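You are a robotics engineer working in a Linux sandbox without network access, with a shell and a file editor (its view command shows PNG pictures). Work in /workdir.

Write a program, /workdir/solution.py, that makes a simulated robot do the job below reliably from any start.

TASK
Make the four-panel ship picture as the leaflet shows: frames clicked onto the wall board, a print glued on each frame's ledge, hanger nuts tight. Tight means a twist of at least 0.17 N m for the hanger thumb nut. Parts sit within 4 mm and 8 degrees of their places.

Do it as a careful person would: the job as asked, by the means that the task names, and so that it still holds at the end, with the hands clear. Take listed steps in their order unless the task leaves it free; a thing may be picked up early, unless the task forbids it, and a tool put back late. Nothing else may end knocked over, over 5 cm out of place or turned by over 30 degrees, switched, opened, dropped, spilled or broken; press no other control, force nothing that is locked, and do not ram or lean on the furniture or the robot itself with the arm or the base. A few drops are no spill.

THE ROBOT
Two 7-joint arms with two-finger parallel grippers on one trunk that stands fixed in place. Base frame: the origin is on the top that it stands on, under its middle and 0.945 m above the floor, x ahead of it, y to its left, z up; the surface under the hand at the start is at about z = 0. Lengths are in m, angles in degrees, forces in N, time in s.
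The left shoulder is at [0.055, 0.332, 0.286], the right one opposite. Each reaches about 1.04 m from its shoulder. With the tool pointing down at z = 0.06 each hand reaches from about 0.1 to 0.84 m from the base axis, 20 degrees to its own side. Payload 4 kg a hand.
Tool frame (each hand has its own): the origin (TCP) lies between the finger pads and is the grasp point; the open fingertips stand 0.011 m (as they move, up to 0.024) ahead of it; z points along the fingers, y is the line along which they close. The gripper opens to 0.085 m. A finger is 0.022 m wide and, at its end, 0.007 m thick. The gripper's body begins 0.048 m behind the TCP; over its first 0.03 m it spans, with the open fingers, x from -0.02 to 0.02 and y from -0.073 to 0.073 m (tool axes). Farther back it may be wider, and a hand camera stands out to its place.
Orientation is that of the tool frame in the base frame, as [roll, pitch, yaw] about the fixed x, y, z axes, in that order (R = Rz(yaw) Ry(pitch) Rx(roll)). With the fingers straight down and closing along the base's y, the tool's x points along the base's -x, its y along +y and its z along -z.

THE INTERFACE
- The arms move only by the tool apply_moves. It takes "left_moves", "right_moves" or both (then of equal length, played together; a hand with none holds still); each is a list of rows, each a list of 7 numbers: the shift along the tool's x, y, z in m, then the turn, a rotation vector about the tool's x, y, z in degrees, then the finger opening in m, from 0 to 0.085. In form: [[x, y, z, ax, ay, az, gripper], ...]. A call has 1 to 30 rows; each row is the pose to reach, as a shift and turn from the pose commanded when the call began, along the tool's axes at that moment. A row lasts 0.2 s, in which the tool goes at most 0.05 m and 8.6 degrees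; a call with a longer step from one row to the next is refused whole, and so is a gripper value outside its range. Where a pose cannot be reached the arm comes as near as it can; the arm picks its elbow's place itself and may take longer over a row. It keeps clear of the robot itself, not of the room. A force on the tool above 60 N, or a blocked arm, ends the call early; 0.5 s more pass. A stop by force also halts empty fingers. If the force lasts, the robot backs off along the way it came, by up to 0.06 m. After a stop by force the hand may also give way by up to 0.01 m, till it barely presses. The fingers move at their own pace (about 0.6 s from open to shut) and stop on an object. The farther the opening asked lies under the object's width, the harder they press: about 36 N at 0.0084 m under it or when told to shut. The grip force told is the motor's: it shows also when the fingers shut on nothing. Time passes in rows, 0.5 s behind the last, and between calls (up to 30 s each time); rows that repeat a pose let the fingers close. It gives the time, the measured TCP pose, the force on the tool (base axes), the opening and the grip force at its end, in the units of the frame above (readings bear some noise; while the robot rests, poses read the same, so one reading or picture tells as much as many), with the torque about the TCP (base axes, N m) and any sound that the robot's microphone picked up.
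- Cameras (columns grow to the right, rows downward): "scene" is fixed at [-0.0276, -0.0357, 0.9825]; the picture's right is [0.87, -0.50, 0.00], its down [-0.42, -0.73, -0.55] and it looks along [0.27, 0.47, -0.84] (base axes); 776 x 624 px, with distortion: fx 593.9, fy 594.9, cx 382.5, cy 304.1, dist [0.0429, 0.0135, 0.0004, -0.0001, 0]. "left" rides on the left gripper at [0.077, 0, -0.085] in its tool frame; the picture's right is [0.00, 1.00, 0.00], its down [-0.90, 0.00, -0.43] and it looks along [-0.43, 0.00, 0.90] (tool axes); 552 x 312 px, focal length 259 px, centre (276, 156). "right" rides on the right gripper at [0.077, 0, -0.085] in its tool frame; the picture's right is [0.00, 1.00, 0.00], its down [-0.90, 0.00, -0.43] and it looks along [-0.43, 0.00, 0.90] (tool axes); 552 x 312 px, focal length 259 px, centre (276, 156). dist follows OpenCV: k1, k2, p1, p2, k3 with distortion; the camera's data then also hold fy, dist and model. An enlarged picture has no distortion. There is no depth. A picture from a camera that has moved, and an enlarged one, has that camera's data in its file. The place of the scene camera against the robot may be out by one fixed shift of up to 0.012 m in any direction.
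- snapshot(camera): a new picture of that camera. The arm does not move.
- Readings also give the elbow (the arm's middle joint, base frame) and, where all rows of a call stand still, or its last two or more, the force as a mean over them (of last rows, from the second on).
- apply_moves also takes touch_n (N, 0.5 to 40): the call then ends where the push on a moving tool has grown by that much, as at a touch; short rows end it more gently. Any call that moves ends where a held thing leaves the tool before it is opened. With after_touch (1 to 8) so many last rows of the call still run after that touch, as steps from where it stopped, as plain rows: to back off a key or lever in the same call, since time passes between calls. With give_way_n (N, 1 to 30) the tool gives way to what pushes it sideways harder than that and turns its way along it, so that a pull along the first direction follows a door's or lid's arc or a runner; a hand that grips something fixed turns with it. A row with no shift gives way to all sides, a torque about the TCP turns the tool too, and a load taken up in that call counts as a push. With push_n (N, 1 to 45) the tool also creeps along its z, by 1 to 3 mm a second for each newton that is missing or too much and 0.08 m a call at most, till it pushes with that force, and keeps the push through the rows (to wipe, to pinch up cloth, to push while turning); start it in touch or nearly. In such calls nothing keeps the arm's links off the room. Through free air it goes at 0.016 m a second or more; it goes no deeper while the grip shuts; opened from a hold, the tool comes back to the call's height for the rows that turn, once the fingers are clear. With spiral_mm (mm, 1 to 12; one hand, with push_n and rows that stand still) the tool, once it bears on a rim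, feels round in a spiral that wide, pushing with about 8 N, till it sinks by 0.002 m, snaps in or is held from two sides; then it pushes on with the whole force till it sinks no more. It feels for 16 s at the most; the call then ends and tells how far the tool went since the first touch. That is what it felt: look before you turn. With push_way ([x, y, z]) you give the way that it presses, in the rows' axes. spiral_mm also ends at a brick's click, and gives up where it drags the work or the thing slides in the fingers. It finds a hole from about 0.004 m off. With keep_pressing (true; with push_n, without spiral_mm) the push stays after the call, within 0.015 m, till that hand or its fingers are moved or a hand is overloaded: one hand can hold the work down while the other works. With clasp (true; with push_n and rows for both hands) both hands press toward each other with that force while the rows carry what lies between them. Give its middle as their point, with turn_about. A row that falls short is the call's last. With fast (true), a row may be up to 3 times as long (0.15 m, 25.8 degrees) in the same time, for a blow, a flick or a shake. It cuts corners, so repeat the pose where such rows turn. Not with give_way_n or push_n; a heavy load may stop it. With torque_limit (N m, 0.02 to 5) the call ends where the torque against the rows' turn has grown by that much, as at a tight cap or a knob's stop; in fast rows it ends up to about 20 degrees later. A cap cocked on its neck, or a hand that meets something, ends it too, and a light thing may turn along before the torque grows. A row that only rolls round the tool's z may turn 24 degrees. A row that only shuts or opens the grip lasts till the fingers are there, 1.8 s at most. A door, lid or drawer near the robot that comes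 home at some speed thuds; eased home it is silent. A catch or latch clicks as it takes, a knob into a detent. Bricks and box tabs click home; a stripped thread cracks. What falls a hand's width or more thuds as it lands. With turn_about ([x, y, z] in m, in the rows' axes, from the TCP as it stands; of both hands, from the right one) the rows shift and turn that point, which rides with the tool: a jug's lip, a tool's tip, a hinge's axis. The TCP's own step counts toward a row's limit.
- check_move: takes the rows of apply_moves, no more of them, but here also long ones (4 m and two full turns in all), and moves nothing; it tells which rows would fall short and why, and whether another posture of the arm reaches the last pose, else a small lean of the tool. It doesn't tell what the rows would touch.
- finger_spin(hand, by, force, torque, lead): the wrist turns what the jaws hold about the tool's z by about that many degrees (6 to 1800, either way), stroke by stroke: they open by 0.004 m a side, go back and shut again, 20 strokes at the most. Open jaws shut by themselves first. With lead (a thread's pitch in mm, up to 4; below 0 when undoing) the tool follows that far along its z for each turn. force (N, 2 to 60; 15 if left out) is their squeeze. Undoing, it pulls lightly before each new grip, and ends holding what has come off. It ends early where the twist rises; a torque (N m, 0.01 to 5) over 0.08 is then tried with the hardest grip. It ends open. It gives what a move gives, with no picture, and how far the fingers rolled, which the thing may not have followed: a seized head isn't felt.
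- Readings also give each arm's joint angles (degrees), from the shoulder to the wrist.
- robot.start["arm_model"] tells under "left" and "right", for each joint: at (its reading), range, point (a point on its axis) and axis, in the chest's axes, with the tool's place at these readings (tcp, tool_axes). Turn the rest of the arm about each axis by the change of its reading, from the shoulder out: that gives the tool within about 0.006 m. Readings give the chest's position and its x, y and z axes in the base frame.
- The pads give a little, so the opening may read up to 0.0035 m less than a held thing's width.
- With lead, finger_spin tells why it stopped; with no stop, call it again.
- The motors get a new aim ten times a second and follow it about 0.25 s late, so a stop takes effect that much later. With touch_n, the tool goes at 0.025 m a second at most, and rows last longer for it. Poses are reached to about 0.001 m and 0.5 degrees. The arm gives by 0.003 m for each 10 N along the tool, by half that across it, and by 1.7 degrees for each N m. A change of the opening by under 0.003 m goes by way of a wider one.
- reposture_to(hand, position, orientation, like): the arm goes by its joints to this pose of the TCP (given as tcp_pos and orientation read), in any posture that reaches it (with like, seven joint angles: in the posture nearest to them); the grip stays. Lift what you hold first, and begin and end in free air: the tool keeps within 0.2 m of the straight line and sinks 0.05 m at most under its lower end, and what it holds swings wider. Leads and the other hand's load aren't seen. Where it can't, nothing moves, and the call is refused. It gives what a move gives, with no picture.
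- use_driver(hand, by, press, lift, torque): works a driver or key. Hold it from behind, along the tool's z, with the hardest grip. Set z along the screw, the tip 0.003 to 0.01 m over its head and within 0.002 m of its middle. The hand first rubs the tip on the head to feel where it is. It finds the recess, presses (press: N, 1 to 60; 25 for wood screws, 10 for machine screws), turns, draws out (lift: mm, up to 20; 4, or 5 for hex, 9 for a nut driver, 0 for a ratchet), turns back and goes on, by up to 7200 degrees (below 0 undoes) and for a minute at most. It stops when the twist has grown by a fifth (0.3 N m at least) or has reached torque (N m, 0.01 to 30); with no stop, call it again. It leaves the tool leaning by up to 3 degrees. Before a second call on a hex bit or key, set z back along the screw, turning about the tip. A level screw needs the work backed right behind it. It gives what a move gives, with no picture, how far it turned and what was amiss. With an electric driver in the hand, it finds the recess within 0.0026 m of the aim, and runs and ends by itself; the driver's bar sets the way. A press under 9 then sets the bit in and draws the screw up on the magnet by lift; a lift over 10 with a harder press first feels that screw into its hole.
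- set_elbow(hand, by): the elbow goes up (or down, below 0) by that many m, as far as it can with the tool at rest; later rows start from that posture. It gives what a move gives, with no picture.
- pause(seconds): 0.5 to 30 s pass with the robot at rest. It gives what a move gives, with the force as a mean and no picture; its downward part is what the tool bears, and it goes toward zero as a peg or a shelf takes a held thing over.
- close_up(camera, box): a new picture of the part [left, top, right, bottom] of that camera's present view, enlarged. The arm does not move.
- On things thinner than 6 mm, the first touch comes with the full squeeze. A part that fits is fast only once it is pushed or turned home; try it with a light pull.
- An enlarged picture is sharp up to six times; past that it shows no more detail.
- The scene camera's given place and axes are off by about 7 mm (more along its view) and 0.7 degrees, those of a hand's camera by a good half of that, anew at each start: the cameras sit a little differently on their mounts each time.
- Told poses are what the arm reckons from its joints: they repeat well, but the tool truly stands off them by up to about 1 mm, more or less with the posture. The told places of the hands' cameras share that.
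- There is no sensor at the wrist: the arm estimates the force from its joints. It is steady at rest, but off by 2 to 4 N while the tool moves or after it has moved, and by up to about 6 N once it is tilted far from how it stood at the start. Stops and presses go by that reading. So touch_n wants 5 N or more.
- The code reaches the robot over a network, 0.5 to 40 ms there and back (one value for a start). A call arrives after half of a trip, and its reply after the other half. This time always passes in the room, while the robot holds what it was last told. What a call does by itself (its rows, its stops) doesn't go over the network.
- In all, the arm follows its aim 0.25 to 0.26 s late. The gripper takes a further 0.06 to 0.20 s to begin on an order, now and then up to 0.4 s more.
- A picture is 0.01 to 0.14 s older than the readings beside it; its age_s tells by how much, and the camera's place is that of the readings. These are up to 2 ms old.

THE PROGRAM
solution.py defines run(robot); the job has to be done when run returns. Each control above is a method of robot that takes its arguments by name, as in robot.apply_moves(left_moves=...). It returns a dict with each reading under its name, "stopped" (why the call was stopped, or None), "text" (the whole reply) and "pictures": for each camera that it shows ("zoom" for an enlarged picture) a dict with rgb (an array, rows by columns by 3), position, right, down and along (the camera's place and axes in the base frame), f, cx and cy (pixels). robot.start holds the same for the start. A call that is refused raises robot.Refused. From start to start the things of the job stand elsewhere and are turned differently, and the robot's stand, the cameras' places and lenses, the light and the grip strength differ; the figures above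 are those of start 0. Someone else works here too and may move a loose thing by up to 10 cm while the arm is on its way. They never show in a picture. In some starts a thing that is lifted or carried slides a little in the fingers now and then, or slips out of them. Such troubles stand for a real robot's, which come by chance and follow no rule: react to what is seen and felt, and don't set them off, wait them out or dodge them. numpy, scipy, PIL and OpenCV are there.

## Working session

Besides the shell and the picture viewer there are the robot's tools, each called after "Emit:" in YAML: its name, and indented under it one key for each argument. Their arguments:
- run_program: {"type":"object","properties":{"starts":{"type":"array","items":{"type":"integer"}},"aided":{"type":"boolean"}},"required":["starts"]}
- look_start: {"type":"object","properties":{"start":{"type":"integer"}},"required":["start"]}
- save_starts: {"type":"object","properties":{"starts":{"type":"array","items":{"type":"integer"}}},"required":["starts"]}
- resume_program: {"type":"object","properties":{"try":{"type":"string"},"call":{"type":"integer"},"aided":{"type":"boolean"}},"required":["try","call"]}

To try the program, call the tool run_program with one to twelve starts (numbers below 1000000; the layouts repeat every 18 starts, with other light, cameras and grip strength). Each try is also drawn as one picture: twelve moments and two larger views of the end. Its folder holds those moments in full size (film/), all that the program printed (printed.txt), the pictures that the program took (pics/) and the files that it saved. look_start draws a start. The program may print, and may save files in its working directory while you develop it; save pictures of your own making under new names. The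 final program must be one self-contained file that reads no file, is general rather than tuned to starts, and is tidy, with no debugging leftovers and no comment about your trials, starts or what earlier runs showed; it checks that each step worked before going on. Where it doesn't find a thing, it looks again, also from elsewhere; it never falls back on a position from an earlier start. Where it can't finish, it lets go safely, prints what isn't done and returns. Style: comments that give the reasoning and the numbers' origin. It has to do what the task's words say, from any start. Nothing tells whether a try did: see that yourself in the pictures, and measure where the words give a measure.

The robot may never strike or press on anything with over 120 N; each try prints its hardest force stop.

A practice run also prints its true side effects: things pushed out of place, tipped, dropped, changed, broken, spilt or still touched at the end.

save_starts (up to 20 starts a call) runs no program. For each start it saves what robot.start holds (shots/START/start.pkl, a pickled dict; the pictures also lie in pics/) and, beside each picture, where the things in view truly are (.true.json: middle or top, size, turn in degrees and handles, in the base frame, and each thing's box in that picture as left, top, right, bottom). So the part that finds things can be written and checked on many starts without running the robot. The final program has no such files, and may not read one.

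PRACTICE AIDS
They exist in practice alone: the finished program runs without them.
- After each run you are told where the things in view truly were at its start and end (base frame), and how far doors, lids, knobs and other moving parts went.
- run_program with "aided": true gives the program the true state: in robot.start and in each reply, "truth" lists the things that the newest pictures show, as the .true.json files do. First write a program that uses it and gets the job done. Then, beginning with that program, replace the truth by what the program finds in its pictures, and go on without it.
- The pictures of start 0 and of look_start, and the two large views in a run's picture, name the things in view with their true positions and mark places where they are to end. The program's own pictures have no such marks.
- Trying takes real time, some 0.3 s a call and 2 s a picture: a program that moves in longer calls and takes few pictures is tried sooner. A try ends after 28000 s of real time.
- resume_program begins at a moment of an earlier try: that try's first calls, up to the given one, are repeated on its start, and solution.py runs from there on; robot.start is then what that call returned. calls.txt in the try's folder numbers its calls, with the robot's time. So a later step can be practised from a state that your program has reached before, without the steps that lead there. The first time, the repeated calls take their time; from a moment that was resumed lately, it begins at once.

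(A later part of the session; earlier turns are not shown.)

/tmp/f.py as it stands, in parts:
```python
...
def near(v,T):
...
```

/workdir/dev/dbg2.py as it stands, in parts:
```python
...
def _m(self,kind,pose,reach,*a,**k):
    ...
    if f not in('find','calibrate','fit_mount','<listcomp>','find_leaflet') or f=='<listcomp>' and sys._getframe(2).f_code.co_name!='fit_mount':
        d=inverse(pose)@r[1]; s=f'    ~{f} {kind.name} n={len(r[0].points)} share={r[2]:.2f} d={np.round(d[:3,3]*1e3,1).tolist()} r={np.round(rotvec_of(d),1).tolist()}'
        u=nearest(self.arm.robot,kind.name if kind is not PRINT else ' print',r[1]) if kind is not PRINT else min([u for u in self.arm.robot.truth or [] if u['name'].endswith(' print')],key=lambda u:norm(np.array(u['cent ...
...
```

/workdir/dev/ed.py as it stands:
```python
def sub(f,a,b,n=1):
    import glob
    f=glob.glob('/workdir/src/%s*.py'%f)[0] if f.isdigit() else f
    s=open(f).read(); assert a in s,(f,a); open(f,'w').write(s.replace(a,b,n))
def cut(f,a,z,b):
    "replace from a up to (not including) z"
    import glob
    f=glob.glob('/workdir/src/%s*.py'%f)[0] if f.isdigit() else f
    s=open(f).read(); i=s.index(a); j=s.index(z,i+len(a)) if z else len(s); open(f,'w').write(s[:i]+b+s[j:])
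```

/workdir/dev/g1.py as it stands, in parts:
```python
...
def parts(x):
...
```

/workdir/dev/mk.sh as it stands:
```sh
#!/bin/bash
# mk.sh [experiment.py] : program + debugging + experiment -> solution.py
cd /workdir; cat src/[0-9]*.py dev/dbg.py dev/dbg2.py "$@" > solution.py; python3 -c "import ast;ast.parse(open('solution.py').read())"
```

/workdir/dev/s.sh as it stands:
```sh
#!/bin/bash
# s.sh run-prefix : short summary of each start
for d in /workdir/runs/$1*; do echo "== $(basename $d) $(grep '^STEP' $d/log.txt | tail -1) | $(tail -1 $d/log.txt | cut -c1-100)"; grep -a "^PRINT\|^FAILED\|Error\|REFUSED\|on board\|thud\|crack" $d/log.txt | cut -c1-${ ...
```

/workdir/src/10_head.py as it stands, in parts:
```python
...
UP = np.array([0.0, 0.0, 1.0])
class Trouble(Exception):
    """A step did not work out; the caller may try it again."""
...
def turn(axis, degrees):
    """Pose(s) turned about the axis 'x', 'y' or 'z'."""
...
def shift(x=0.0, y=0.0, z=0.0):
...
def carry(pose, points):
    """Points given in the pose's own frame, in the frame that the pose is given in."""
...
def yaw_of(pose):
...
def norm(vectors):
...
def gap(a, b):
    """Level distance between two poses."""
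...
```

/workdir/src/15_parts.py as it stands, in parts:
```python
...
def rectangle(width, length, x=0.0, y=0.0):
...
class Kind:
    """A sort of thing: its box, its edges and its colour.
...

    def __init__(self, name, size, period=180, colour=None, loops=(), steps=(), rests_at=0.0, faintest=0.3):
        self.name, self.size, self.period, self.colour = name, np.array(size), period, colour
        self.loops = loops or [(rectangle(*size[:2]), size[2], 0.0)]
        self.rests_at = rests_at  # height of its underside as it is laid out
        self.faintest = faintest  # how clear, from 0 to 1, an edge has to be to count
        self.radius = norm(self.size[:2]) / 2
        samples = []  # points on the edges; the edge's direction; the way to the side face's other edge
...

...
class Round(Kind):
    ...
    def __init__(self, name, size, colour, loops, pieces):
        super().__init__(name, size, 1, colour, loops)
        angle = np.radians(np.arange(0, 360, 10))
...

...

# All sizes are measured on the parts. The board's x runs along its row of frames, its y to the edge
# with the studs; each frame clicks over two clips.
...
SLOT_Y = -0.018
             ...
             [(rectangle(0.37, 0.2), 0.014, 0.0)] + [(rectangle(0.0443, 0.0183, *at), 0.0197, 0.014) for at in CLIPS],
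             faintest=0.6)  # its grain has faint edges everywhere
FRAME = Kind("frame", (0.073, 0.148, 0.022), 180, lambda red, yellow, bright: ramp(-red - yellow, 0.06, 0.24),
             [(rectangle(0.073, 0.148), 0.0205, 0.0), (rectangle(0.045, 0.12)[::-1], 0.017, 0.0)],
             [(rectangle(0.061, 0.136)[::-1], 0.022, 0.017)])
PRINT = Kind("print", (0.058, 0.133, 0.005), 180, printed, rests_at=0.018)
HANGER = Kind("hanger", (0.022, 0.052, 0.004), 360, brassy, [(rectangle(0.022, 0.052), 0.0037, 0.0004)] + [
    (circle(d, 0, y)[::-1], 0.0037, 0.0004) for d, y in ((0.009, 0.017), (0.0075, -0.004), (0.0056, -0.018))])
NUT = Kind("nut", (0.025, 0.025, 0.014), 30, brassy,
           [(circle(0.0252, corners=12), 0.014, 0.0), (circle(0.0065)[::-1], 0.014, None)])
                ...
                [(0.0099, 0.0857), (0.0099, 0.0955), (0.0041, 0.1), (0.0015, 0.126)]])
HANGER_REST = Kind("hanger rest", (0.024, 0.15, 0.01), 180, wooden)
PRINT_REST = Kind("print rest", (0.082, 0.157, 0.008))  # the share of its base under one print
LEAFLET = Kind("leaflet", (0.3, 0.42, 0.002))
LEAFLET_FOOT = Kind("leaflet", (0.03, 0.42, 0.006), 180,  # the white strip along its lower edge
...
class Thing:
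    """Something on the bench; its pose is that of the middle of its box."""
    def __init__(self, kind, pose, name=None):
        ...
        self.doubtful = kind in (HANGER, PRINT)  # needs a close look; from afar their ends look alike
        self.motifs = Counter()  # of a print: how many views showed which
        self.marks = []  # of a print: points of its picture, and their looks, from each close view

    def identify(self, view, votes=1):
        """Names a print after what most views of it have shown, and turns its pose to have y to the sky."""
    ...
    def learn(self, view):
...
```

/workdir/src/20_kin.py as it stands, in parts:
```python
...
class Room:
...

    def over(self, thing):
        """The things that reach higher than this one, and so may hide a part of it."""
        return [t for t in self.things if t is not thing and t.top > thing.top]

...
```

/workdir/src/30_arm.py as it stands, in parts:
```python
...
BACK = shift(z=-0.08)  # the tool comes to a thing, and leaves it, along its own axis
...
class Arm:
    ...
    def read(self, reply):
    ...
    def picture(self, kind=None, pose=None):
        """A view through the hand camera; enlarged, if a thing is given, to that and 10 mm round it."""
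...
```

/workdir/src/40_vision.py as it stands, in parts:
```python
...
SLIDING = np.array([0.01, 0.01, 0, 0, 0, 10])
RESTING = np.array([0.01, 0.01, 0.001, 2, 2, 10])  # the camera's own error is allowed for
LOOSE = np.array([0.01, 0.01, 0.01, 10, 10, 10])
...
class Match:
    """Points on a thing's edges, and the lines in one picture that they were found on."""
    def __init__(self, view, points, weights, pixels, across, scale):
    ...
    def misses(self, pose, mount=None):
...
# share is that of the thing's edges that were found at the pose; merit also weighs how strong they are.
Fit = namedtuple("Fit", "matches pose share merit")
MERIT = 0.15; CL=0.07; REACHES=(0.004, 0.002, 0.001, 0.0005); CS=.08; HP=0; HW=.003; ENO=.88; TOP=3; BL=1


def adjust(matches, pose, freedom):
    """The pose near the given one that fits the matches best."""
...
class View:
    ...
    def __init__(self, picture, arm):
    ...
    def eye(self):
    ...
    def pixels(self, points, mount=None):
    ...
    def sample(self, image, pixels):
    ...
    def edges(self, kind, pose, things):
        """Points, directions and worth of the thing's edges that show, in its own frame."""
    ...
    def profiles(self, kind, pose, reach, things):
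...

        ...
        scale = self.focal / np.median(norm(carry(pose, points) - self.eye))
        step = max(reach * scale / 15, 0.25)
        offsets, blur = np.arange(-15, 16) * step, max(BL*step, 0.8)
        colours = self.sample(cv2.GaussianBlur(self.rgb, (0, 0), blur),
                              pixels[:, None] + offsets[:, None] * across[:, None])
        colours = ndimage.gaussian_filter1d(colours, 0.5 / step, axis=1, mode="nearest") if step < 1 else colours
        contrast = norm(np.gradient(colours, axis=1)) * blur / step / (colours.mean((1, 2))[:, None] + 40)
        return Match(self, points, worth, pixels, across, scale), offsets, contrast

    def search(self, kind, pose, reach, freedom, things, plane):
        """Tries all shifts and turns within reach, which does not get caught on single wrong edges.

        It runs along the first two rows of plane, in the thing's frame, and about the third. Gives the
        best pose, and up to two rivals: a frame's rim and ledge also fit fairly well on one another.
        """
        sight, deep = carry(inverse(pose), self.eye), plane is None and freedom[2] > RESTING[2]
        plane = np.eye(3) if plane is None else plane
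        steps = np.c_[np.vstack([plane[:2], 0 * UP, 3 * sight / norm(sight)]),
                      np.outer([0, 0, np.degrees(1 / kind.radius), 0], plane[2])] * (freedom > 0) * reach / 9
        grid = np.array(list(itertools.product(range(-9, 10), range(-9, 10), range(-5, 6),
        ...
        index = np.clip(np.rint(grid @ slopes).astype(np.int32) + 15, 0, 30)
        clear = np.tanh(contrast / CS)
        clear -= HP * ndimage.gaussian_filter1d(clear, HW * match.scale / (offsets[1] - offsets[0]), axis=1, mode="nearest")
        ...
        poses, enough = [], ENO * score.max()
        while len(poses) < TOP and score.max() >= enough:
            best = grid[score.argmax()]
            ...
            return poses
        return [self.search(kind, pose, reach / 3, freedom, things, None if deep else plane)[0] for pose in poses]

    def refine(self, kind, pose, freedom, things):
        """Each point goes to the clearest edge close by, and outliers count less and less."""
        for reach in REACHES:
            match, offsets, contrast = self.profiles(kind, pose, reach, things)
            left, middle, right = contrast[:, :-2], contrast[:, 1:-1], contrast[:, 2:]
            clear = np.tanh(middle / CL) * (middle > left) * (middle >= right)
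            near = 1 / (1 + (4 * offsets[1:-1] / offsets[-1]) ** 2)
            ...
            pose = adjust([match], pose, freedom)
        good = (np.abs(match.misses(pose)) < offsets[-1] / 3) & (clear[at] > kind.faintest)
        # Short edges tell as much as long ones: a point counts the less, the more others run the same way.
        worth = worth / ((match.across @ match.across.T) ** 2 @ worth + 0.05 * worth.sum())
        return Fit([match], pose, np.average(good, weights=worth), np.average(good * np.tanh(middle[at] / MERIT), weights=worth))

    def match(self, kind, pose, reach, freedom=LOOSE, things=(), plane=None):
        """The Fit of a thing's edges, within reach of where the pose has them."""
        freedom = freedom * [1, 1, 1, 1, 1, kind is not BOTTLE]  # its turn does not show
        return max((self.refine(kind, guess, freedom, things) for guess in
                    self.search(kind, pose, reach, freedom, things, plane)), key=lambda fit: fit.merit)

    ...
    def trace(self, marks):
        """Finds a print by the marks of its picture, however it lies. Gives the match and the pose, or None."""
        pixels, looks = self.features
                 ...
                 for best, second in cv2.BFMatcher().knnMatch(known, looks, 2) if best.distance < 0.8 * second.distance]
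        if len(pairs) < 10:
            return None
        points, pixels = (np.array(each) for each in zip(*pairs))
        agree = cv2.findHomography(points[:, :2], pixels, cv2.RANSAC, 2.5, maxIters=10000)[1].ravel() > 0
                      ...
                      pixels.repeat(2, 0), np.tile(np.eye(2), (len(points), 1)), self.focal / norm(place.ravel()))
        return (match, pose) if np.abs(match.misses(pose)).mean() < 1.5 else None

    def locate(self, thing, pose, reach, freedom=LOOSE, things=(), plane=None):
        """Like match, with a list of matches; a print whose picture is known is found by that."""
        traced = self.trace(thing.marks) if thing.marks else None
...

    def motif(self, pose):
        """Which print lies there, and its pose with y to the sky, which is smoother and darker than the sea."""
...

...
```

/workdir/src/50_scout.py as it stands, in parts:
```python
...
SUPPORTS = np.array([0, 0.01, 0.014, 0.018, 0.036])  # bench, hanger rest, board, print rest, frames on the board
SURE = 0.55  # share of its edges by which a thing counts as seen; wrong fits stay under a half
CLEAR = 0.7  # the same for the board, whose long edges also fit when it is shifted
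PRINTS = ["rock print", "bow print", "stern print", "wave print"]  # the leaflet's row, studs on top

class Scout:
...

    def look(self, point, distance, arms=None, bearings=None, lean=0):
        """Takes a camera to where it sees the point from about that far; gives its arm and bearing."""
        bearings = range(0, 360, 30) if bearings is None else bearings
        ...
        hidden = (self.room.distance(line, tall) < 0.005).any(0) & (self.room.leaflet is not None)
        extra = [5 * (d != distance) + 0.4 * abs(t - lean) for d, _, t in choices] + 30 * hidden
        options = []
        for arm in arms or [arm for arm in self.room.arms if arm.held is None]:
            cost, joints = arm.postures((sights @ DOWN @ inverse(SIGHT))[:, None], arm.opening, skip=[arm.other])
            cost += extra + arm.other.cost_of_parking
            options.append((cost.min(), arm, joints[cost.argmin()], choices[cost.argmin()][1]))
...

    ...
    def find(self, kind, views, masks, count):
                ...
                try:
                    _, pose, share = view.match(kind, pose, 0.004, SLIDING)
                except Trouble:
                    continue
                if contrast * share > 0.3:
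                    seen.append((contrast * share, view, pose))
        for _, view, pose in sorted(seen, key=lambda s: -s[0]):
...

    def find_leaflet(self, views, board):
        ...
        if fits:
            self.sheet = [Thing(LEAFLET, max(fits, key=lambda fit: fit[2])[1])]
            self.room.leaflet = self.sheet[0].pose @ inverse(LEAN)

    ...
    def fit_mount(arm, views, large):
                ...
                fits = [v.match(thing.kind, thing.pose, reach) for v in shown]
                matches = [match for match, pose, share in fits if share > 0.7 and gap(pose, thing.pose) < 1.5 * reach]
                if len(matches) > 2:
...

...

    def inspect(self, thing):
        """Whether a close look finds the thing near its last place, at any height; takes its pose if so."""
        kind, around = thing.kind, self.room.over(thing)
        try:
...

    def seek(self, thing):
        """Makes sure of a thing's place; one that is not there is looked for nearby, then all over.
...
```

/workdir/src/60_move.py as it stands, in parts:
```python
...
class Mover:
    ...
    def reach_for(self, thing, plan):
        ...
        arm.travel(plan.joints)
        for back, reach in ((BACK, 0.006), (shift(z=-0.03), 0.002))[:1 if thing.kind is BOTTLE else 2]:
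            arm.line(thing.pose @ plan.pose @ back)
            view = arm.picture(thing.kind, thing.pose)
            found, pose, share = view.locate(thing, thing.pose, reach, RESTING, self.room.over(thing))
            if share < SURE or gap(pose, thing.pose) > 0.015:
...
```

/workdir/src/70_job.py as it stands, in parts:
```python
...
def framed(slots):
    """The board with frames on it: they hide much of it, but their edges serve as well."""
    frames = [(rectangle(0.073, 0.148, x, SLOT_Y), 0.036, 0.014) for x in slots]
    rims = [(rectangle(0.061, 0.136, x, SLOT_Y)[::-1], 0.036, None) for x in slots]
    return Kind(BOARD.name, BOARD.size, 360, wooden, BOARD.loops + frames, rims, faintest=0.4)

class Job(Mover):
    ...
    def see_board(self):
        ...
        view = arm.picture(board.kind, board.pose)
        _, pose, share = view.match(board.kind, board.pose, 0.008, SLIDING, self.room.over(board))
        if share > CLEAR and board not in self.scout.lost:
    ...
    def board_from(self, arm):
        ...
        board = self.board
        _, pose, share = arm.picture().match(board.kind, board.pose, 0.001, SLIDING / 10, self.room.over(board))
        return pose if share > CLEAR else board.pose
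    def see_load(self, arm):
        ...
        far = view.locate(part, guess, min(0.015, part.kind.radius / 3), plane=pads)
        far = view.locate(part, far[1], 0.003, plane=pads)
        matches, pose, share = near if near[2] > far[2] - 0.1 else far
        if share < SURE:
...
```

```bash
cd /workdir; python3 - <<'E'
exec(open('dev/ed.py').read())
sub('40','MERIT = 0.15; CL=0.07; REACHES=(0.004, 0.002, 0.001, 0.0005); CS=.08; HP=0; HW=.003; ENO=.88; TOP=3; BL=1\n','')
cut('40','        step = max(reach * scale / 15, 0.25)','    def search(','''        step = max(reach * scale / 15, 0.25)
        blur = max(min(step, kind.blur * scale), 0.8)
        fine = int(np.ceil(step / blur))  # samples a step; the strongest around a step stands for it
        offsets = np.arange(-15 * fine, 15 * fine + 1) * step / fine
        colours = self.sample(cv2.GaussianBlur(self.rgb, (0, 0), blur),
                              pixels[:, None] + offsets[:, None] * across[:, None])
        colours = ndimage.gaussian_filter1d(colours, 0.5 / step, axis=1, mode="nearest") if step < 1 else colours
        contrast = norm(np.gradient(colours, step / fine / blur, axis=1)) / (colours.mean((1, 2))[:, None] + 40)
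        contrast = ndimage.maximum_filter1d(contrast, int(1.5 * fine) | 1, axis=1)
        return Match(self, points, worth, pixels, across, scale), offsets[::fine], contrast[:, ::fine]

''')
cut('40','        clear = np.tanh(contrast / CS)','        while len(poses)','''        score = np.tanh(contrast / 0.08)[few, index] @ np.sqrt(match.weights[few]) * (1 - 0.002 * norm(grid))
        poses, enough = [], 0.88 * score.max()
''')
sub('40','len(poses) < TOP and','len(poses) < rivals + 1 and')
sub('40','def search(self, kind, pose, reach, freedom, things, plane):','def search(self, kind, pose, reach, freedom, things, plane, rivals):')
sub('40','best pose, and up to two rivals:','best pose, and up to so many rivals:')
sub('40','''        return [self.search(kind, pose, reach / 3, freedom, things, None if deep else plane)[0] for pose in poses]''','''        return [self.search(kind, pose, reach / 3, freedom, things, plane, 0)[0] for pose in poses]''')
sub('40','''        plane = np.eye(3) if plane is None else plane
        steps = np.c_[np.vstack([plane[:2], 0 * UP, 3 * sight / norm(sight)]),
                      np.outer([0, 0, np.degrees(1 / kind.radius), 0], plane[2])]''','''        axes = np.eye(3) if plane is None else plane
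        steps = np.c_[np.vstack([axes[:2], 0 * UP, 3 * sight / norm(sight)]),
                      np.outer([0, 0, np.degrees(1 / kind.radius), 0], axes[2])]''')
sub('40','REACHES:','(0.004, 0.002, 0.001, 0.0005):'); sub('40','middle / CL','middle / 0.07')
sub('40','(clear[at] > kind.faintest)','(clear[at] > 0) & (middle[at] > kind.faintest)')
sub('40','''        return Fit([match], pose, np.average(good, weights=worth), np.average(good * np.tanh(middle[at] / MERIT), weights=worth))''','''        return Fit([match], pose, *np.average([good, good * np.tanh(middle[at] / 0.15)], 1, worth))''')
sub('40','''        return max((self.refine(kind, guess, freedom, things) for guess in
                    self.search(kind, pose, reach, freedom, things, plane)), key=lambda fit: fit.merit)''','''        guesses = self.search(kind, pose, reach, freedom, things, plane, 2 * (kind.blur < 0.001))
        return best_of(self.refine(kind, guess, freedom, things) for guess in guesses)''')
sub('40','''Fit = namedtuple("Fit", "matches pose share merit")
''','''Fit = namedtuple("Fit", "matches pose share merit", defaults=([], None, 0.0, 0.0))


def best_of(fits):
    return max(fits, key=lambda fit: fit.merit, default=Fit())
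''')
cut('40','        """Like match, with a list','    def motif','''        """Like match, but a print whose picture is known is found by that, and what is out of sight fits nothing."""
        try:
            if not thing.marks:
                return self.match(thing.kind, pose, reach, freedom, things, plane)
            marks, pose = self.trace(thing.marks)
            matches = [marks] + self.match(thing.kind, pose, 0.001, LOOSE / 10, things).matches
            return Fit(matches, adjust(matches, pose, LOOSE), 1.0, 1.0)
        except Trouble:
            return Fit(pose=pose)

''')
sub('40','Gives the match and the pose, or None.','Gives the match and the pose.')
sub('40','''        if len(pairs) < 10:
            return None''','''        if len(pairs) < 10:
            raise Trouble("the print's picture does not show")''')
sub('40','''< 8:
            return None''','''< 8:
            raise Trouble("too little of the print's picture shows")''')
sub('40','''        return (match, pose) if np.abs(match.misses(pose)).mean() < 1.5 else None''','''        if np.abs(match.misses(pose)).mean() > 1.5:
            raise Trouble("the print's marks do not agree")
        return match, pose''')
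sub('15','rests_at=0.0, faintest=0.3):','rests_at=0.0,\n                 faintest=0.02, blur=0.0003):')
sub('15','''        self.faintest = faintest  # how clear, from 0 to 1, an edge has to be to count
''','''        self.faintest = faintest  # the least contrast that counts as an edge
        self.blur = blur  # the most that a search may blur it: close edges bear little, grain and pictures need much
''')
sub('15','faintest=0.6)','faintest=0.035, blur=0.01)'); sub('15','printed, rests_at=0.018)','printed, rests_at=0.018, blur=0.01)')
sub('15','''Kind("hanger rest", (0.024, 0.15, 0.01), 180, wooden)''','''Kind("hanger rest", (0.024, 0.15, 0.01), 180, wooden, blur=0.01)''')
sub('15','''Kind("leaflet", (0.3, 0.42, 0.002))''','''Kind("leaflet", (0.3, 0.42, 0.002), blur=0.01)''')
sub('15','super().__init__(name, size, 1, colour, loops)','super().__init__(name, size, 1, colour, loops, blur=0.01)')
sub('15','# All sizes are measured on the parts.','# All sizes are measured on the parts; a frame\'s outline lies under a chamfer of 1.5 mm.\n#')
sub('70','faintest=0.4)','faintest=0.025, blur=0.01)')
sub('70','(rectangle(0.073, 0.148, x, SLOT_Y), 0.036, 0.014)','(rectangle(0.073, 0.148, x, SLOT_Y), 0.0345, 0.014)')
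sub('70','_, pose, share = view.match(board.kind','_, pose, share, _ = view.match(board.kind')
sub('70','_, pose, share = arm.picture().match(board.kind, board.pose,','_, pose, share, _ = arm.picture().locate(board, board.pose,')
sub('70','view.match(board.kind, board.pose, 0.008','view.locate(board, board.pose, 0.008')
sub('70','far[1], 0.003','far.pose, 0.003')
sub('70','matches, pose, share = near if near[2] > far[2] - 0.1 else far','matches, pose, share, _ = near if near.merit > 0.88 * far.merit else far')
sub('60','found, pose, share = view.locate','found, pose, share, _ = view.locate')
sub('60','((BACK, 0.006), (shift','((BACK, 0.01), (shift')
sub('50','''                try:
                    _, pose, share = view.match(kind, pose, 0.004, SLIDING)
                except Trouble:
                    continue
''','''                _, pose, share, _ = view.locate(Thing(kind, pose), pose, 0.004, SLIDING)
''')
sub('50','max(fits, key=lambda fit: fit[2])[1]','max(fits, key=lambda fit: fit.share).pose')
sub('50','[match for match, pose, share in fits if share > 0.7 and gap(pose, thing.pose) < 1.5 * reach]','[fit.matches[0] for fit in fits if fit.share > 0.65 and gap(fit.pose, thing.pose) < 1.5 * reach]')
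sub('20','''    def over(self, thing):
        """The things that reach higher than this one, and so may hide a part of it."""
        return [t for t in self.things if t is not thing and t.top > thing.top]''','''    def over(self, thing, pose):
        """The things that reach higher than this one does at that pose, and so may hide a part of it."""
        return [t for t in self.things if t is not thing and t.top > pose[2, 3] + thing.size[2] / 2]''')
sub('70','self.room.over(board)','self.room.over(board, board.pose)',9); sub('60','self.room.over(thing)','self.room.over(thing, thing.pose)')
sub('50','''    def look(self, point, distance, arms=None, bearings=None, lean=0):
        """Takes a camera to where it sees the point from about that far; gives its arm and bearing."""''','''    def look(self, point, distance, arms=None, bearings=None, lean=0, shun=()):
        """Takes a camera to see the point from about that far, but not from the places to shun.

        Gives its arm and bearing.
        """''')
sub('50','''+ 30 * hidden
''','''+ 30 * hidden
        for place in shun:
            extra += 25 * (np.cos(np.radians(22)) * norm(sights[:, :3, 3] - point) * norm(place - point)
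                           < (sights[:, :3, 3] - point) @ (place - point)) * (norm(place - point) < 1.5 * distance)
''')
cut('50','    def inspect(self, thing):','    def seek(','''    def close_view(self, thing, shun):
        arm, _ = self.look(thing.pose[:3, 3], max(0.2, 1.9 * thing.kind.radius), shun=shun)
        return arm.picture(thing.kind, thing.pose)

    def fit(self, thing, view, pose, reach, freedom):
        """A Fit in one view; it is worth the less if other things hide more than half of the edges there."""
        fit = view.locate(thing, pose, reach, freedom, self.room.over(thing, pose))
        shown = sum(len(match.points) for match in fit.matches)
        part = min(2 * shown / max(len(view.edges(thing.kind, fit.pose, ())[0]), 1), 1)
        return fit._replace(share=fit.share * part, merit=fit.merit * part)

    @staticmethod
    def stances(thing, view, tilts, supports):
        """Poses that the thing may have where the view shows it, tilted any way, its lowest corner on a support."""
        middle, kind = thing.pose[:3, 3], thing.kind
        for tilt, support, half_turn in itertools.product(tilts, supports, (0, 180) if kind is HANGER else (0,)):
            for bearing in range(0, 360, 45) if tilt else (0,):
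                pose = turn("z", bearing) @ turn("x", tilt) @ turn("z", yaw_of(thing.pose) + half_turn - bearing)
                rise = support + max(-carry(pose, kind.points)[:, 2].min(), kind.size[2] / 2) - middle[2]
                yield shift(*middle + (view.eye - middle) * rise / (view.eye - middle)[2]) @ pose

    def cross_check(self, thing, views, pose):
        """The Fit in two views at once, where a wrong height or tilt cannot hold."""
        for reach, freedom in ((0.008, LOOSE), (0.002, LOOSE), (0.001, RESTING / 5)):
            fits = [self.fit(thing, view, pose, reach, freedom) for view in views]
            matches = [match for fit in fits for match in fit.matches]
            pose = adjust(matches, pose, LOOSE)
        return Fit(matches, pose, min(fit.share for fit in fits), sum(fit.merit for fit in fits))

    def inspect(self, thing):
        """Whether a close look finds the thing near its last place, however it lies; takes its pose if so.

        Unless it clearly lies level at the height that it had, it takes a second look from aside.
        """
        try:
            view = self.close_view(thing, thing.eyes[-2:] if thing.doubtful else ())
            thing.eyes.append(view.eye)
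            level_on = [thing.foot] if thing.marks else [thing.foot, *SUPPORTS[np.abs(SUPPORTS - thing.foot) > 0.003]]
            fits = [self.fit(thing, view, pose, 0.01, RESTING) for pose in self.stances(thing, view, [0], level_on)]
            fit = best_of(fits)
            if fit.share > 0.35 and not thing.marks and (fit.share < CLEAR or abs(fit.pose - thing.pose)[2, 3] > 0.002):
                thing.pose = fit.pose
                if fit.share < 0.85 and thing.kind in TILTS:
                    leaning = self.stances(thing, view, TILTS[thing.kind], (0.004, 0.022))
                    fits += [self.fit(thing, view, pose, 0.008, LOOSE) for pose in leaning]
                views = [view, self.close_view(thing, [view.eye])]
                fits.sort(key=lambda fit: -fit.merit)
                fit = best_of(self.cross_check(thing, views, fit.pose) for fit in fits[:5] if fit.matches)
        except Trouble:
            return False
        if fit.share < SURE or not -0.005 < fit.pose[2, 3] - thing.size[2] / 2 < 0.06:
            return False
        thing.pose, thing.doubtful = self.settle(thing, fit.matches, fit.pose), False
        thing.identify(view, 3)
        thing.learn(view)
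        return True

''')
sub('50','PRINTS = [','''# A thing that has fallen may lean on another, and a nut may stand on edge. A fit makes up for 8 degrees or so.
TILTS = {FRAME: (10, 22), PRINT: (10, 22), HANGER: (18, 36), NUT: (20, 40, 65, 90)}
PRINTS = [''')
sub('15','''        self.motifs = Counter()''','''        self.eyes = []  # where it was looked at from: a look that is repeated is taken from elsewhere
        self.motifs = Counter()''')
sub('50','''                thing.pose = fit.pose
                if fit.share < 0.85''','''                if fit.share < 0.85''')
sub('50','views = [view, self.close_view(thing, [view.eye])]','views = [view, self.close_view(Thing(thing.kind, fit.pose), [view.eye])]')
sub('50','leaning = self.stances(thing, view,','leaning = self.stances(Thing(thing.kind, fit.pose), view,')
E
sed -i 's/len(r\[0\].points)/len(r[0][0].points)/; s/share={r\[2\]:.2f} d=/share={r[2]:.2f}\/{r[3]:.2f} d=/' dev/dbg2.py; cat dev/t_sv.py | head -40; export OMP_NUM_THREADS=1 RUNS="034 035"; python3 dev/bench.py frame REACH=.01 | cut -c1-170
```

```text
# offline take_stock on logged surveys: t_sv.py runprefix...
import sys; A=sys.argv[1:]; sys.argv=['','035']
exec(open('/workdir/dev/k.py').read().split("if __name__")[0])
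import multiprocessing as mp, json; cv2.setNumThreads(1)
def one(d):
    L=open(d+'/log.txt').read(); 
    if 'STEP 1 ' not in L: return d+' no survey'
    end=int(L.split('STEP 1 ')[1].split('call ')[1].split()[0])
    ns=[n for n in sorted(int(f[-10:-6]) for f in glob.glob(d+'/k????_v.pkl')) if n<=end]
    last={}; allk=sorted(glob.glob(d+'/k????_v.pkl'))
    for f in allk:
        k=loadk(f)
        if not np.allclose(k['mount'],np.eye(4)) and k['side'] not in last: last[k['side']]=k
        if len(last)==2: break
    V=[view(d,n) for n in ns]
    for v in V:
        if v.k['side'] in last: v.arm.mount=last[v.k['side']]['mount']
        v.arm.tint=[u.k['tint'] for u in V if u.k['side']==v.k['side']][-1]
        if v.arm.tint is None: v.arm.tint=v.bench_colour()
    V=[v for v in V if v.eye[2]>.38]
    s=Scout(Room()); s.take_stock(V); T=json.load(open(d+'/truth.json')); out=[]; used=set()
    for t in s.room.things:
        if t.kind is PRINT_REST: continue
        c=[(norm(np.subtract(u['centre'][:2],t.pose[:2,3])),i) for i,u in enumerate(T) if KIND.get(u['name']) is t.kind]
        e,i=min(c,default=(9,-1)); used.add(i if e<.02 else -1)
        ye=wrap(yaw_of(t.pose)-T[i]['yaw']-90*(t.kind is HANGER_REST),180 if t.kind is HANGER else 360 if t.kind is PRINT else t.kind.period)
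        if e>.006 or abs(ye)>8 and t.kind is not NUT or t.kind is PRINT and t.name!=T[i]['name']: out.append('%s %s e=%.0f yaw %.0f'%(t.name,np.round(t.pose[:2,3],2),e*1e3,ye))
    for k,c in((FRAME,4),(PRINT,4),(HANGER,2),(NUT,2),(BOTTLE,1),(HANGER_REST,1)):
        n=sum(t.kind is k for t in s.room.things)
        if n<c: out.append('ONLY %d %s'%(n,k.name))
    return '%s %d views leaflet %s %s'%(d[14:],len(V),s.room.leaflet is not None,out)
with mp.Pool(2) as P:
    for r in P.imap(one,[d for a in A for d in sorted(glob.glob('/workdir/runs/%s*'%a))]): print(r)
far  n=285 bad  13  med err 1.3  share good min/5%/med [0.65 0.71 0.86] bad max/med [0.87 0.79] [('55', 8), ('57', 8), ('59', 9), ('12', 8), ('13', 6), ('13', 8), ('16', 
near n=384 bad   3  med err 1.1  share good min/5%/med [0.66 0.74 0.84] bad max/med [0.76 0.74] [('09', 57), ('16', 147)]
held n=108 bad   1  med err 1.0  share good min/5%/med [0.67 0.71 0.84] bad max/med [0.66 0.66] [('18', 89)]
```

```bash
cd /workdir; export OMP_NUM_THREADS=1; time python3 dev/t_sv.py 035 | cut -c1-200; dev/mk.sh; python3 -m pyflakes solution.py 2>/dev/null | head
```

```text
035_start109 7 views leaflet True []
035_start110 7 views leaflet True ['ONLY 1 nut']
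035_start112 7 views leaflet True ['nut [ 0.36 -0.34] e=604 yaw -10']
035_start113 7 views leaflet True []
035_start115 7 views leaflet True []
035_start116 7 views leaflet True []
035_start118 7 views leaflet True ['hanger [0.36 0.67] e=6 yaw -1']
035_start119 7 views leaflet True []
035_start120 7 views leaflet True []
035_start122 7 views leaflet True ['frame [0.47 0.55] e=9 yaw 1', 'hanger [0.32 0.45] e=8 yaw 2', 'ONLY 0 glue bottle']
035_start125 7 views leaflet True []
035_start54 7 views leaflet True []
real	1m12.771s
user	2m22.154s
sys	0m1.969s
```

Emit:
run_program:
  starts: [54,36,113,118,122]
  aided: true

```text
start 54: the program ran to its end; ended at 1268 s after 701 calls; force stops 0; side effects: none; picture: runs/036_start54/film.png
truly, at the start (base frame, m): wall board middle [0.318, 0.5, 0.015], turned -90.0 degrees; rock print middle [0.482, 0.13, 0.021], turned -92.0 degrees; bow print middle [0.318, 0.135, 0.021], turned -92.0 degrees; stern print middle [0.479, 0.04, 0.021], turned -92.0 degrees; wave print middle [0.315, 0.045, 0.021], turned -92.0 degrees; brass wall hanger middle [0.132, 0.565, 0.002], turned 54.0 degrees; brass wall hanger middle [0.17, 0.741, 0.002], turned -70.0 degrees; small box frame middle [0.228, 0.851, 0.011], turned -123.0 degrees; small box frame middle [0.378, 0.996, 0.011], turned -2.0 degrees; small box frame middle [0.495, 0.797, 0.011], turned -86.0 degrees; small box frame middle [0.504, 0.951, 0.011], turned 4.0 degrees; hanger thumb nut middle [0.134, 0.235, 0.007], turned -34.0 degrees; hanger thumb nut middle [0.186, 0.298, 0.007], turned 174.0 degrees; print rest middle [0.398, 0.087, 0.009], turned -92.0 degrees; small glue bottle middle [0.381, 0.228, 0.063], turned -95.0 degrees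; fourth turn button middle [0.336, -0.137, 0.026], turned to 0.0 degrees (shut 0.0, open 110.0)
truly, at the end (base frame, m): wall board middle [0.318, 0.5, 0.015], turned -90.0 degrees; rock print middle [0.301, 0.633, 0.034], turned -90.0 degrees; bow print middle [0.3, 0.543, 0.034], turned -90.0 degrees; stern print middle [0.3, 0.455, 0.034], turned -90.0 degrees; wave print middle [0.299, 0.366, 0.034], turned -90.0 degrees; brass wall hanger middle [0.412, 0.379, 0.016], turned -90.0 degrees; brass wall hanger middle [0.412, 0.619, 0.016], turned -90.0 degrees; small box frame middle [0.3, 0.633, 0.025], turned -90.0 degrees; small box frame middle [0.3, 0.366, 0.025], turned 90.0 degrees; small box frame middle [0.3, 0.544, 0.025], turned -90.0 degrees; small box frame middle [0.3, 0.455, 0.025], turned 90.0 degrees; hanger thumb nut middle [0.408, 0.38, 0.025], turned 169.0 degrees; hanger thumb nut middle [0.408, 0.62, 0.025], turned -42.0 degrees; hanger rest middle [0.32, 0.732, 0.005], turned 0.0 degrees
truly, parts that move: fourth turn button turns from 0 (shut) to 110 (open) degrees: 0 at the start, 0 to 0 on the way, 0 at the end; fifth turn button turns from 0 (shut) to 110 (open) degrees: 0 at the start, 0 to 0 on the way, 0 at the end; third turn button turns from 0 (shut) to 110 (open) degrees: 0 at the start, 0 to 0 on the way, 0 at the end; sixth turn button turns from 0 (shut) to 110 (open) degrees: 0 at the start, 0 to 0 on the way, 0 at the end; second turn button turns from 0 (shut) to 110 (open) degrees: 0 at the start, 0 to 0 on the way, 0 at the end

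start 36: the program ran to its end; ended at 1266 s after 688 calls; force stops 0; side effects: none; picture: runs/036_start36/film.png
truly, at the start (base frame, m): wall board middle [0.318, 0.5, 0.015], turned -90.0 degrees; rock print middle [0.482, 0.13, 0.021], turned -92.0 degrees; bow print middle [0.318, 0.135, 0.021], turned -92.0 degrees; stern print middle [0.479, 0.04, 0.021], turned -92.0 degrees; wave print middle [0.315, 0.045, 0.021], turned -92.0 degrees; brass wall hanger middle [0.133, 0.565, 0.002], turned 54.0 degrees; brass wall hanger middle [0.171, 0.74, 0.002], turned -70.0 degrees; small box frame middle [0.228, 0.851, 0.011], turned -123.0 degrees; small box frame middle [0.379, 0.996, 0.011], turned -2.0 degrees; small box frame middle [0.495, 0.797, 0.011], turned -86.0 degrees; small box frame middle [0.505, 0.951, 0.011], turned 4.0 degrees; hanger thumb nut middle [0.134, 0.235, 0.007], turned -34.0 degrees; hanger thumb nut middle [0.186, 0.298, 0.007], turned 174.0 degrees; ship picture leaflet middle [0.533, 0.455, 0.133], turned -90.0 degrees; print rest middle [0.398, 0.087, 0.009], turned -92.0 degrees; small glue bottle middle [0.381, 0.228, 0.063], turned -95.0 degrees
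truly, at the end (base frame, m): wall board middle [0.317, 0.501, 0.015], turned -90.0 degrees; rock print middle [0.299, 0.634, 0.034], turned -90.0 degrees; bow print middle [0.3, 0.546, 0.034], turned -90.0 degrees; stern print middle [0.299, 0.456, 0.034], turned -90.0 degrees; wave print middle [0.299, 0.368, 0.034], turned -90.0 degrees; brass wall hanger middle [0.412, 0.381, 0.016], turned -90.0 degrees; brass wall hanger middle [0.412, 0.62, 0.016], turned -90.0 degrees; small box frame middle [0.3, 0.634, 0.025], turned -90.0 degrees; small box frame middle [0.299, 0.367, 0.025], turned 90.0 degrees; small box frame middle [0.3, 0.545, 0.025], turned -90.0 degrees; small box frame middle [0.299, 0.456, 0.025], turned 90.0 degrees; hanger thumb nut middle [0.407, 0.381, 0.025], turned 174.0 degrees; hanger thumb nut middle [0.408, 0.621, 0.025], turned -35.0 degrees; hanger rest middle [0.32, 0.732, 0.005], turned 0.0 degrees
truly, parts that move: second turn button turns from 0 (shut) to 110 (open) degrees: 0 at the start, 0 to 0 on the way, 0 at the end; first turn button turns from 0 (shut) to 110 (open) degrees: 0 at the start, 0 to 0 on the way, 0 at the end; fourth turn button turns from 0 (shut) to 110 (open) degrees: 0 at the start, 0 to 0 on the way, 0 at the end; sixth turn button turns from 0 (shut) to 110 (open) degrees: 0 at the start, 0 to 0 on the way, 0 at the end; third turn button turns from 0 (shut) to 110 (open) degrees: 0 at the start, 0 to 0 on the way, 0 at the end; fifth turn button turns from 0 (shut) to 110 (open) degrees: 0 at the start, 0 to 0 on the way, 0 at the end

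start 113: the program ran to its end; ended at 1077 s after 550 calls; force stops 0; side effects: none; picture: runs/036_start113/film.png
truly, at the start (base frame, m): wall board middle [0.318, 0.5, 0.015], turned -90.0 degrees; rock print middle [0.414, 0.189, 0.021], turned -90.0 degrees; bow print middle [0.25, 0.189, 0.021], turned -90.0 degrees; stern print middle [0.414, 0.099, 0.021], turned -90.0 degrees; wave print middle [0.25, 0.099, 0.021], turned -90.0 degrees; brass wall hanger middle [0.317, 0.858, 0.002], turned 71.0 degrees; brass wall hanger middle [0.104, 0.662, 0.002], turned 129.0 degrees; small box frame middle [0.198, 0.834, 0.011], turned -90.0 degrees; small box frame middle [0.239, 1.005, 0.011], turned 81.0 degrees; small box frame middle [0.49, 0.823, 0.011], turned -113.0 degrees; small box frame middle [0.442, 0.982, 0.011], turned 136.0 degrees; hanger thumb nut middle [0.453, 0.004, 0.007], turned 114.0 degrees; hanger thumb nut middle [0.17, 0.345, 0.007], turned -127.0 degrees; print rest middle [0.332, 0.144, 0.009], turned -90.0 degrees; fourth turn button middle [0.336, -0.137, 0.026], turned to 0.0 degrees (shut 0.0, open 110.0); fifth turn button middle [0.415, -0.137, 0.026], turned to 0.0 degrees (shut 0.0, open 110.0)
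truly, at the end (base frame, m): wall board middle [0.317, 0.5, 0.015], turned -90.0 degrees; rock print middle [0.3, 0.633, 0.034], turned -90.0 degrees; bow print middle [0.3, 0.545, 0.034], turned -90.0 degrees; stern print middle [0.299, 0.456, 0.034], turned -90.0 degrees; wave print middle [0.298, 0.367, 0.034], turned -90.0 degrees; brass wall hanger middle [0.388, 0.832, 0.002], turned 135.0 degrees; brass wall hanger middle [0.104, 0.662, 0.002], turned 129.0 degrees; small box frame middle [0.299, 0.634, 0.025], turned -90.0 degrees; small box frame middle [0.299, 0.367, 0.025], turned -90.0 degrees; small box frame middle [0.299, 0.545, 0.025], turned -90.0 degrees; small box frame middle [0.299, 0.456, 0.025], turned -90.0 degrees; hanger thumb nut middle [0.453, 0.004, 0.007], turned 114.0 degrees; hanger thumb nut middle [0.17, 0.345, 0.007], turned -127.0 degrees; hanger rest middle [0.32, 0.732, 0.005], turned 0.0 degrees
truly, parts that move: fourth turn button turns from 0 (shut) to 110 (open) degrees: 0 at the start, 0 to 0 on the way, 0 at the end; fifth turn button turns from 0 (shut) to 110 (open) degrees: 0 at the start, 0 to 0 on the way, 0 at the end; second turn button turns from 0 (shut) to 110 (open) degrees: 0 at the start, 0 to 0 on the way, 0 at the end; first turn button turns from 0 (shut) to 110 (open) degrees: 0 at the start, 0 to 0 on the way, 0 at the end; sixth turn button turns from 0 (shut) to 110 (open) degrees: 0 at the start, 0 to 0 on the way, 0 at the end; third turn button turns from 0 (shut) to 110 (open) degrees: 0 at the start, 0 to 0 on the way, 0 at the end

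start 118: the program ran to its end; ended at 1402 s after 759 calls; force stops 0; side effects: none; picture: runs/036_start118/film.png
truly, at the start (base frame, m): wall board middle [0.315, 0.436, 0.015], turned -89.0 degrees; rock print middle [0.425, 0.13, 0.021], turned -88.0 degrees; bow print middle [0.261, 0.126, 0.021], turned -88.0 degrees; stern print middle [0.427, 0.04, 0.021], turned -88.0 degrees; wave print middle [0.263, 0.036, 0.021], turned -88.0 degrees; brass wall hanger middle [0.079, 0.658, 0.002], turned -86.0 degrees; brass wall hanger middle [0.36, 0.679, 0.012], turned 27.0 degrees; small box frame middle [0.224, 0.753, 0.011], turned -90.0 degrees; small box frame middle [0.266, 0.9, 0.011], turned -106.0 degrees; small box frame middle [0.402, 0.786, 0.011], turned -90.0 degrees; small box frame middle [0.451, 0.951, 0.011], turned 79.0 degrees; hanger thumb nut middle [0.143, 0.408, 0.007], turned -8.0 degrees; hanger thumb nut middle [0.43, -0.085, 0.007], turned 77.0 degrees; print rest middle [0.344, 0.083, 0.009], turned -88.0 degrees; small glue bottle middle [0.37, 0.21, 0.063], turned -100.0 degrees; fourth turn button middle [0.336, -0.187, 0.026], turned to 0.0 degrees (shut 0.0, open 110.0)
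truly, at the end (base frame, m): wall board middle [0.316, 0.436, 0.015], turned -89.0 degrees; rock print middle [0.297, 0.568, 0.034], turned -89.0 degrees; bow print middle [0.297, 0.479, 0.034], turned -89.0 degrees; stern print middle [0.298, 0.39, 0.034], turned -90.0 degrees; wave print middle [0.299, 0.302, 0.034], turned -90.0 degrees; brass wall hanger middle [0.411, 0.317, 0.016], turned -89.0 degrees; brass wall hanger middle [0.409, 0.556, 0.016], turned -90.0 degrees; small box frame middle [0.297, 0.569, 0.025], turned -89.0 degrees; small box frame middle [0.298, 0.391, 0.025], turned -89.0 degrees; small box frame middle [0.297, 0.48, 0.025], turned -90.0 degrees; small box frame middle [0.299, 0.302, 0.025], turned -89.0 degrees; hanger thumb nut middle [0.405, 0.556, 0.025], turned -36.0 degrees; hanger thumb nut middle [0.407, 0.316, 0.025], turned 86.0 degrees; hanger rest middle [0.297, 0.67, 0.005], turned 13.0 degrees; first turn button middle [0.336, -0.373, 0.026], turned to 0.0 degrees (shut 0.0, open 110.0)
truly, parts that move: fourth turn button turns from 0 (shut) to 110 (open) degrees: 0 at the start, 0 to 0 on the way, 0 at the end; fifth turn button turns from 0 (shut) to 110 (open) degrees: 0 at the start, 0 to 0 on the way, 0 at the end; third turn button turns from 0 (shut) to 110 (open) degrees: 0 at the start, 0 to 0 on the way, 0 at the end; sixth turn button turns from 0 (shut) to 110 (open) degrees: 0 at the start, 0 to 0 on the way, 0 at the end; first turn button turns from 0 (shut) to 110 (open) degrees: 0 at the start, 0 to 0 on the way, 0 at the end

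start 122: the program ran to its end; ended at 1303 s after 577 calls; force stops 0; side effects: none; picture: runs/036_start122/film.png
truly, at the start (base frame, m): wall board middle [0.324, 0.198, 0.015], turned -91.0 degrees; rock print middle [0.416, -0.173, 0.021], turned -86.0 degrees; bow print middle [0.252, -0.184, 0.021], turned -86.0 degrees; stern print middle [0.422, -0.262, 0.021], turned -86.0 degrees; wave print middle [0.258, -0.274, 0.021], turned -86.0 degrees; brass wall hanger middle [0.318, 0.441, 0.012], turned -91.0 degrees; small box frame middle [0.28, 0.517, 0.011], turned -88.0 degrees; small box frame middle [0.224, 0.682, 0.011], turned -52.0 degrees; small box frame middle [0.472, 0.537, 0.011], turned -90.0 degrees; small box frame middle [0.414, 0.703, 0.011], turned -21.0 degrees; hanger thumb nut middle [0.203, -0.034, 0.007], turned 120.0 degrees; hanger thumb nut middle [0.093, 0.1, 0.007], turned -35.0 degrees; small glue bottle middle [0.418, -0.06, 0.063], turned -85.0 degrees; ship picture leaflet middle [0.541, 0.207, 0.133], turned -90.0 degrees; hanger rest middle [0.275, 0.442, 0.005], turned -1.0 degrees; print rest middle [0.337, -0.223, 0.009], turned -86.0 degrees
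truly, at the end (base frame, m): wall board middle [0.324, 0.199, 0.015], turned -91.0 degrees; rock print middle [0.416, -0.173, 0.021], turned -86.0 degrees; bow print middle [0.252, -0.184, 0.021], turned -86.0 degrees; stern print middle [0.422, -0.262, 0.021], turned -86.0 degrees; wave print middle [0.258, -0.274, 0.021], turned -86.0 degrees; brass wall hanger middle [0.151, 0.414, 0.002], turned -6.0 degrees; brass wall hanger middle [0.318, 0.441, 0.012], turned -91.0 degrees; small box frame middle [0.308, 0.333, 0.025], turned -91.0 degrees; small box frame middle [0.304, 0.066, 0.025], turned -90.0 degrees; small box frame middle [0.307, 0.244, 0.025], turned -91.0 degrees; small box frame middle [0.305, 0.155, 0.025], turned -91.0 degrees; hanger thumb nut middle [0.203, -0.034, 0.007], turned 120.0 degrees; hanger thumb nut middle [0.093, 0.1, 0.007], turned -35.0 degrees; first turn button middle [0.335, -0.623, 0.026], turned to 0.0 degrees (shut 0.0, open 110.0); long walnut moulding middle [0.365, -0.625, 0.011], turned 0.0 degrees; second turn button middle [0.414, -0.623, 0.026], turned to 0.0 degrees (shut 0.0, open 110.0)
truly, parts that move: fourth turn button turns from 0 (shut) to 110 (open) degrees: 0 at the start, 0 to 0 on the way, 0 at the end; fifth turn button turns from 0 (shut) to 110 (open) degrees: 0 at the start, 0 to 0 on the way, 0 at the end; third turn button turns from 0 (shut) to 110 (open) degrees: 0 at the start, 0 to 0 on the way, 0 at the end; sixth turn button turns from 0 (shut) to 110 (open) degrees: 0 at the start, 0 to 0 on the way, 0 at the end; first turn button turns from 0 (shut) to 110 (open) degrees: 0 at the start, 0 to 0 on the way, 0 at the end; second turn button turns from 0 (shut) to 110 (open) degrees: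 0 at the start, 0 to 0 on the way, 0 at the end
```

```bash
cd /workdir; dev/s.sh 036 200; for d in runs/036*; do cat $d/printed.txt | head -3; done
```

```text
== 036_start113 STEP 15 put on hanger 1 call 399 t 754 | END 15 21
PRINT click on frame 3: the left arm was stopped: stopped in row 10 (left hand): the held thing left the tool; the commanded pose is now the measured one
  #419 l t=802 repost dq=66  p=[411.8, 816.2, 180.2] f=[-0.2, 0.9, 0.1] w=16.0 gf=0.2 tz=-0.08 q=[-61, 41, -7, 72, -2, 61, 4] ['heard: thud', 'stopped (left hand): the held thing left the tool; the co
PRINT put on hanger 1: the left arm was stopped: stopped (left hand): the held thing left the tool; the commanded pose is now the measured one
PRINT put on hanger 1: the fingers met something by the hanger
PRINT put on hanger 1: the fingers met something by the hanger
PRINT put on hanger 1: the fingers met something by the hanger
PRINT put on hanger 1: the fingers met something by the hanger
PRINT put on hanger 1: the fingers met something by the hanger
PRINT put on hanger 1: the fingers met something by the hanger
PRINT put on hanger 1: the fingers met something by the hanger
FAILED
    ~on board: [('rock', -133, -17, 34, 0, 0), ('bow', -45, -17, 34, 0, 0), ('stern', 44, -18, 34, 0, 0), ('wave', 133, -19, 34, 0, 0), ('box', -134, -18, 25, 0, 0), ('box', 133, -18, 25, 0, 0), ('box
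== 036_start118 STEP 20 tighten nut 2 call 645 t 0 | END 21 21
PRINT lay the stern print: the left arm was stopped: stopped in row 3 (left hand): the held thing left the tool; the commanded pose is now the measured one
PRINT put on nut 1: the nut does not go home
    ~on board: [('rock', -132, -17, 34, 0, 0), ('bow', -43, -18, 34, 0, 0), ('stern', 46, -19, 34, -1, 0), ('wave', 134, -19, 34, -1, 0), ('wall', 121, 93, 16, 0, 0), ('wall', -118, 95, 16, -1, 0), ('
== 036_start122 STEP 5 glue the ledges call 177 t 357 | ENOUGH
PRINT click on frame 3: the frame is not where it was
PRINT click on frame 4: the left arm was stopped: stopped in row 9 (left hand): the held thing left the tool; the commanded pose is now the measured one
PRINT (lost glue bottle)
PRINT glue the ledges: the glue bottle is not to be found
PRINT (lost glue bottle)
PRINT (lost glue bottle)
== 036_start36 STEP 20 tighten nut 2 call 575 t 0 | END 21 21
   REFUSED reposture_to it found no way there; nothing moved
    ~on board: [('rock', -133, -18, 34, 0, 0), ('bow', -45, -17, 34, 0, 0), ('stern', 45, -18, 34, 0, 0), ('wave', 133, -18, 34, 0, 0), ('wall', 120, 95, 16, 0, 0), ('wall', -119, 95, 16, 0, 0), ('box
== 036_start54 STEP 20 tighten nut 2 call 587 t 0 | END 21 21
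   REFUSED reposture_to it found no way there; nothing moved
    ~on board: [('rock', -133, -17, 34, 0, 0), ('bow', -43, -18, 34, 0, 0), ('stern', 45, -18, 34, 0, 0), ('wave', 134, -19, 34, 0, 0), ('wall', 121, 94, 16, 0, 0), ('wall', -119, 94, 16, 0, 0), ('box
```

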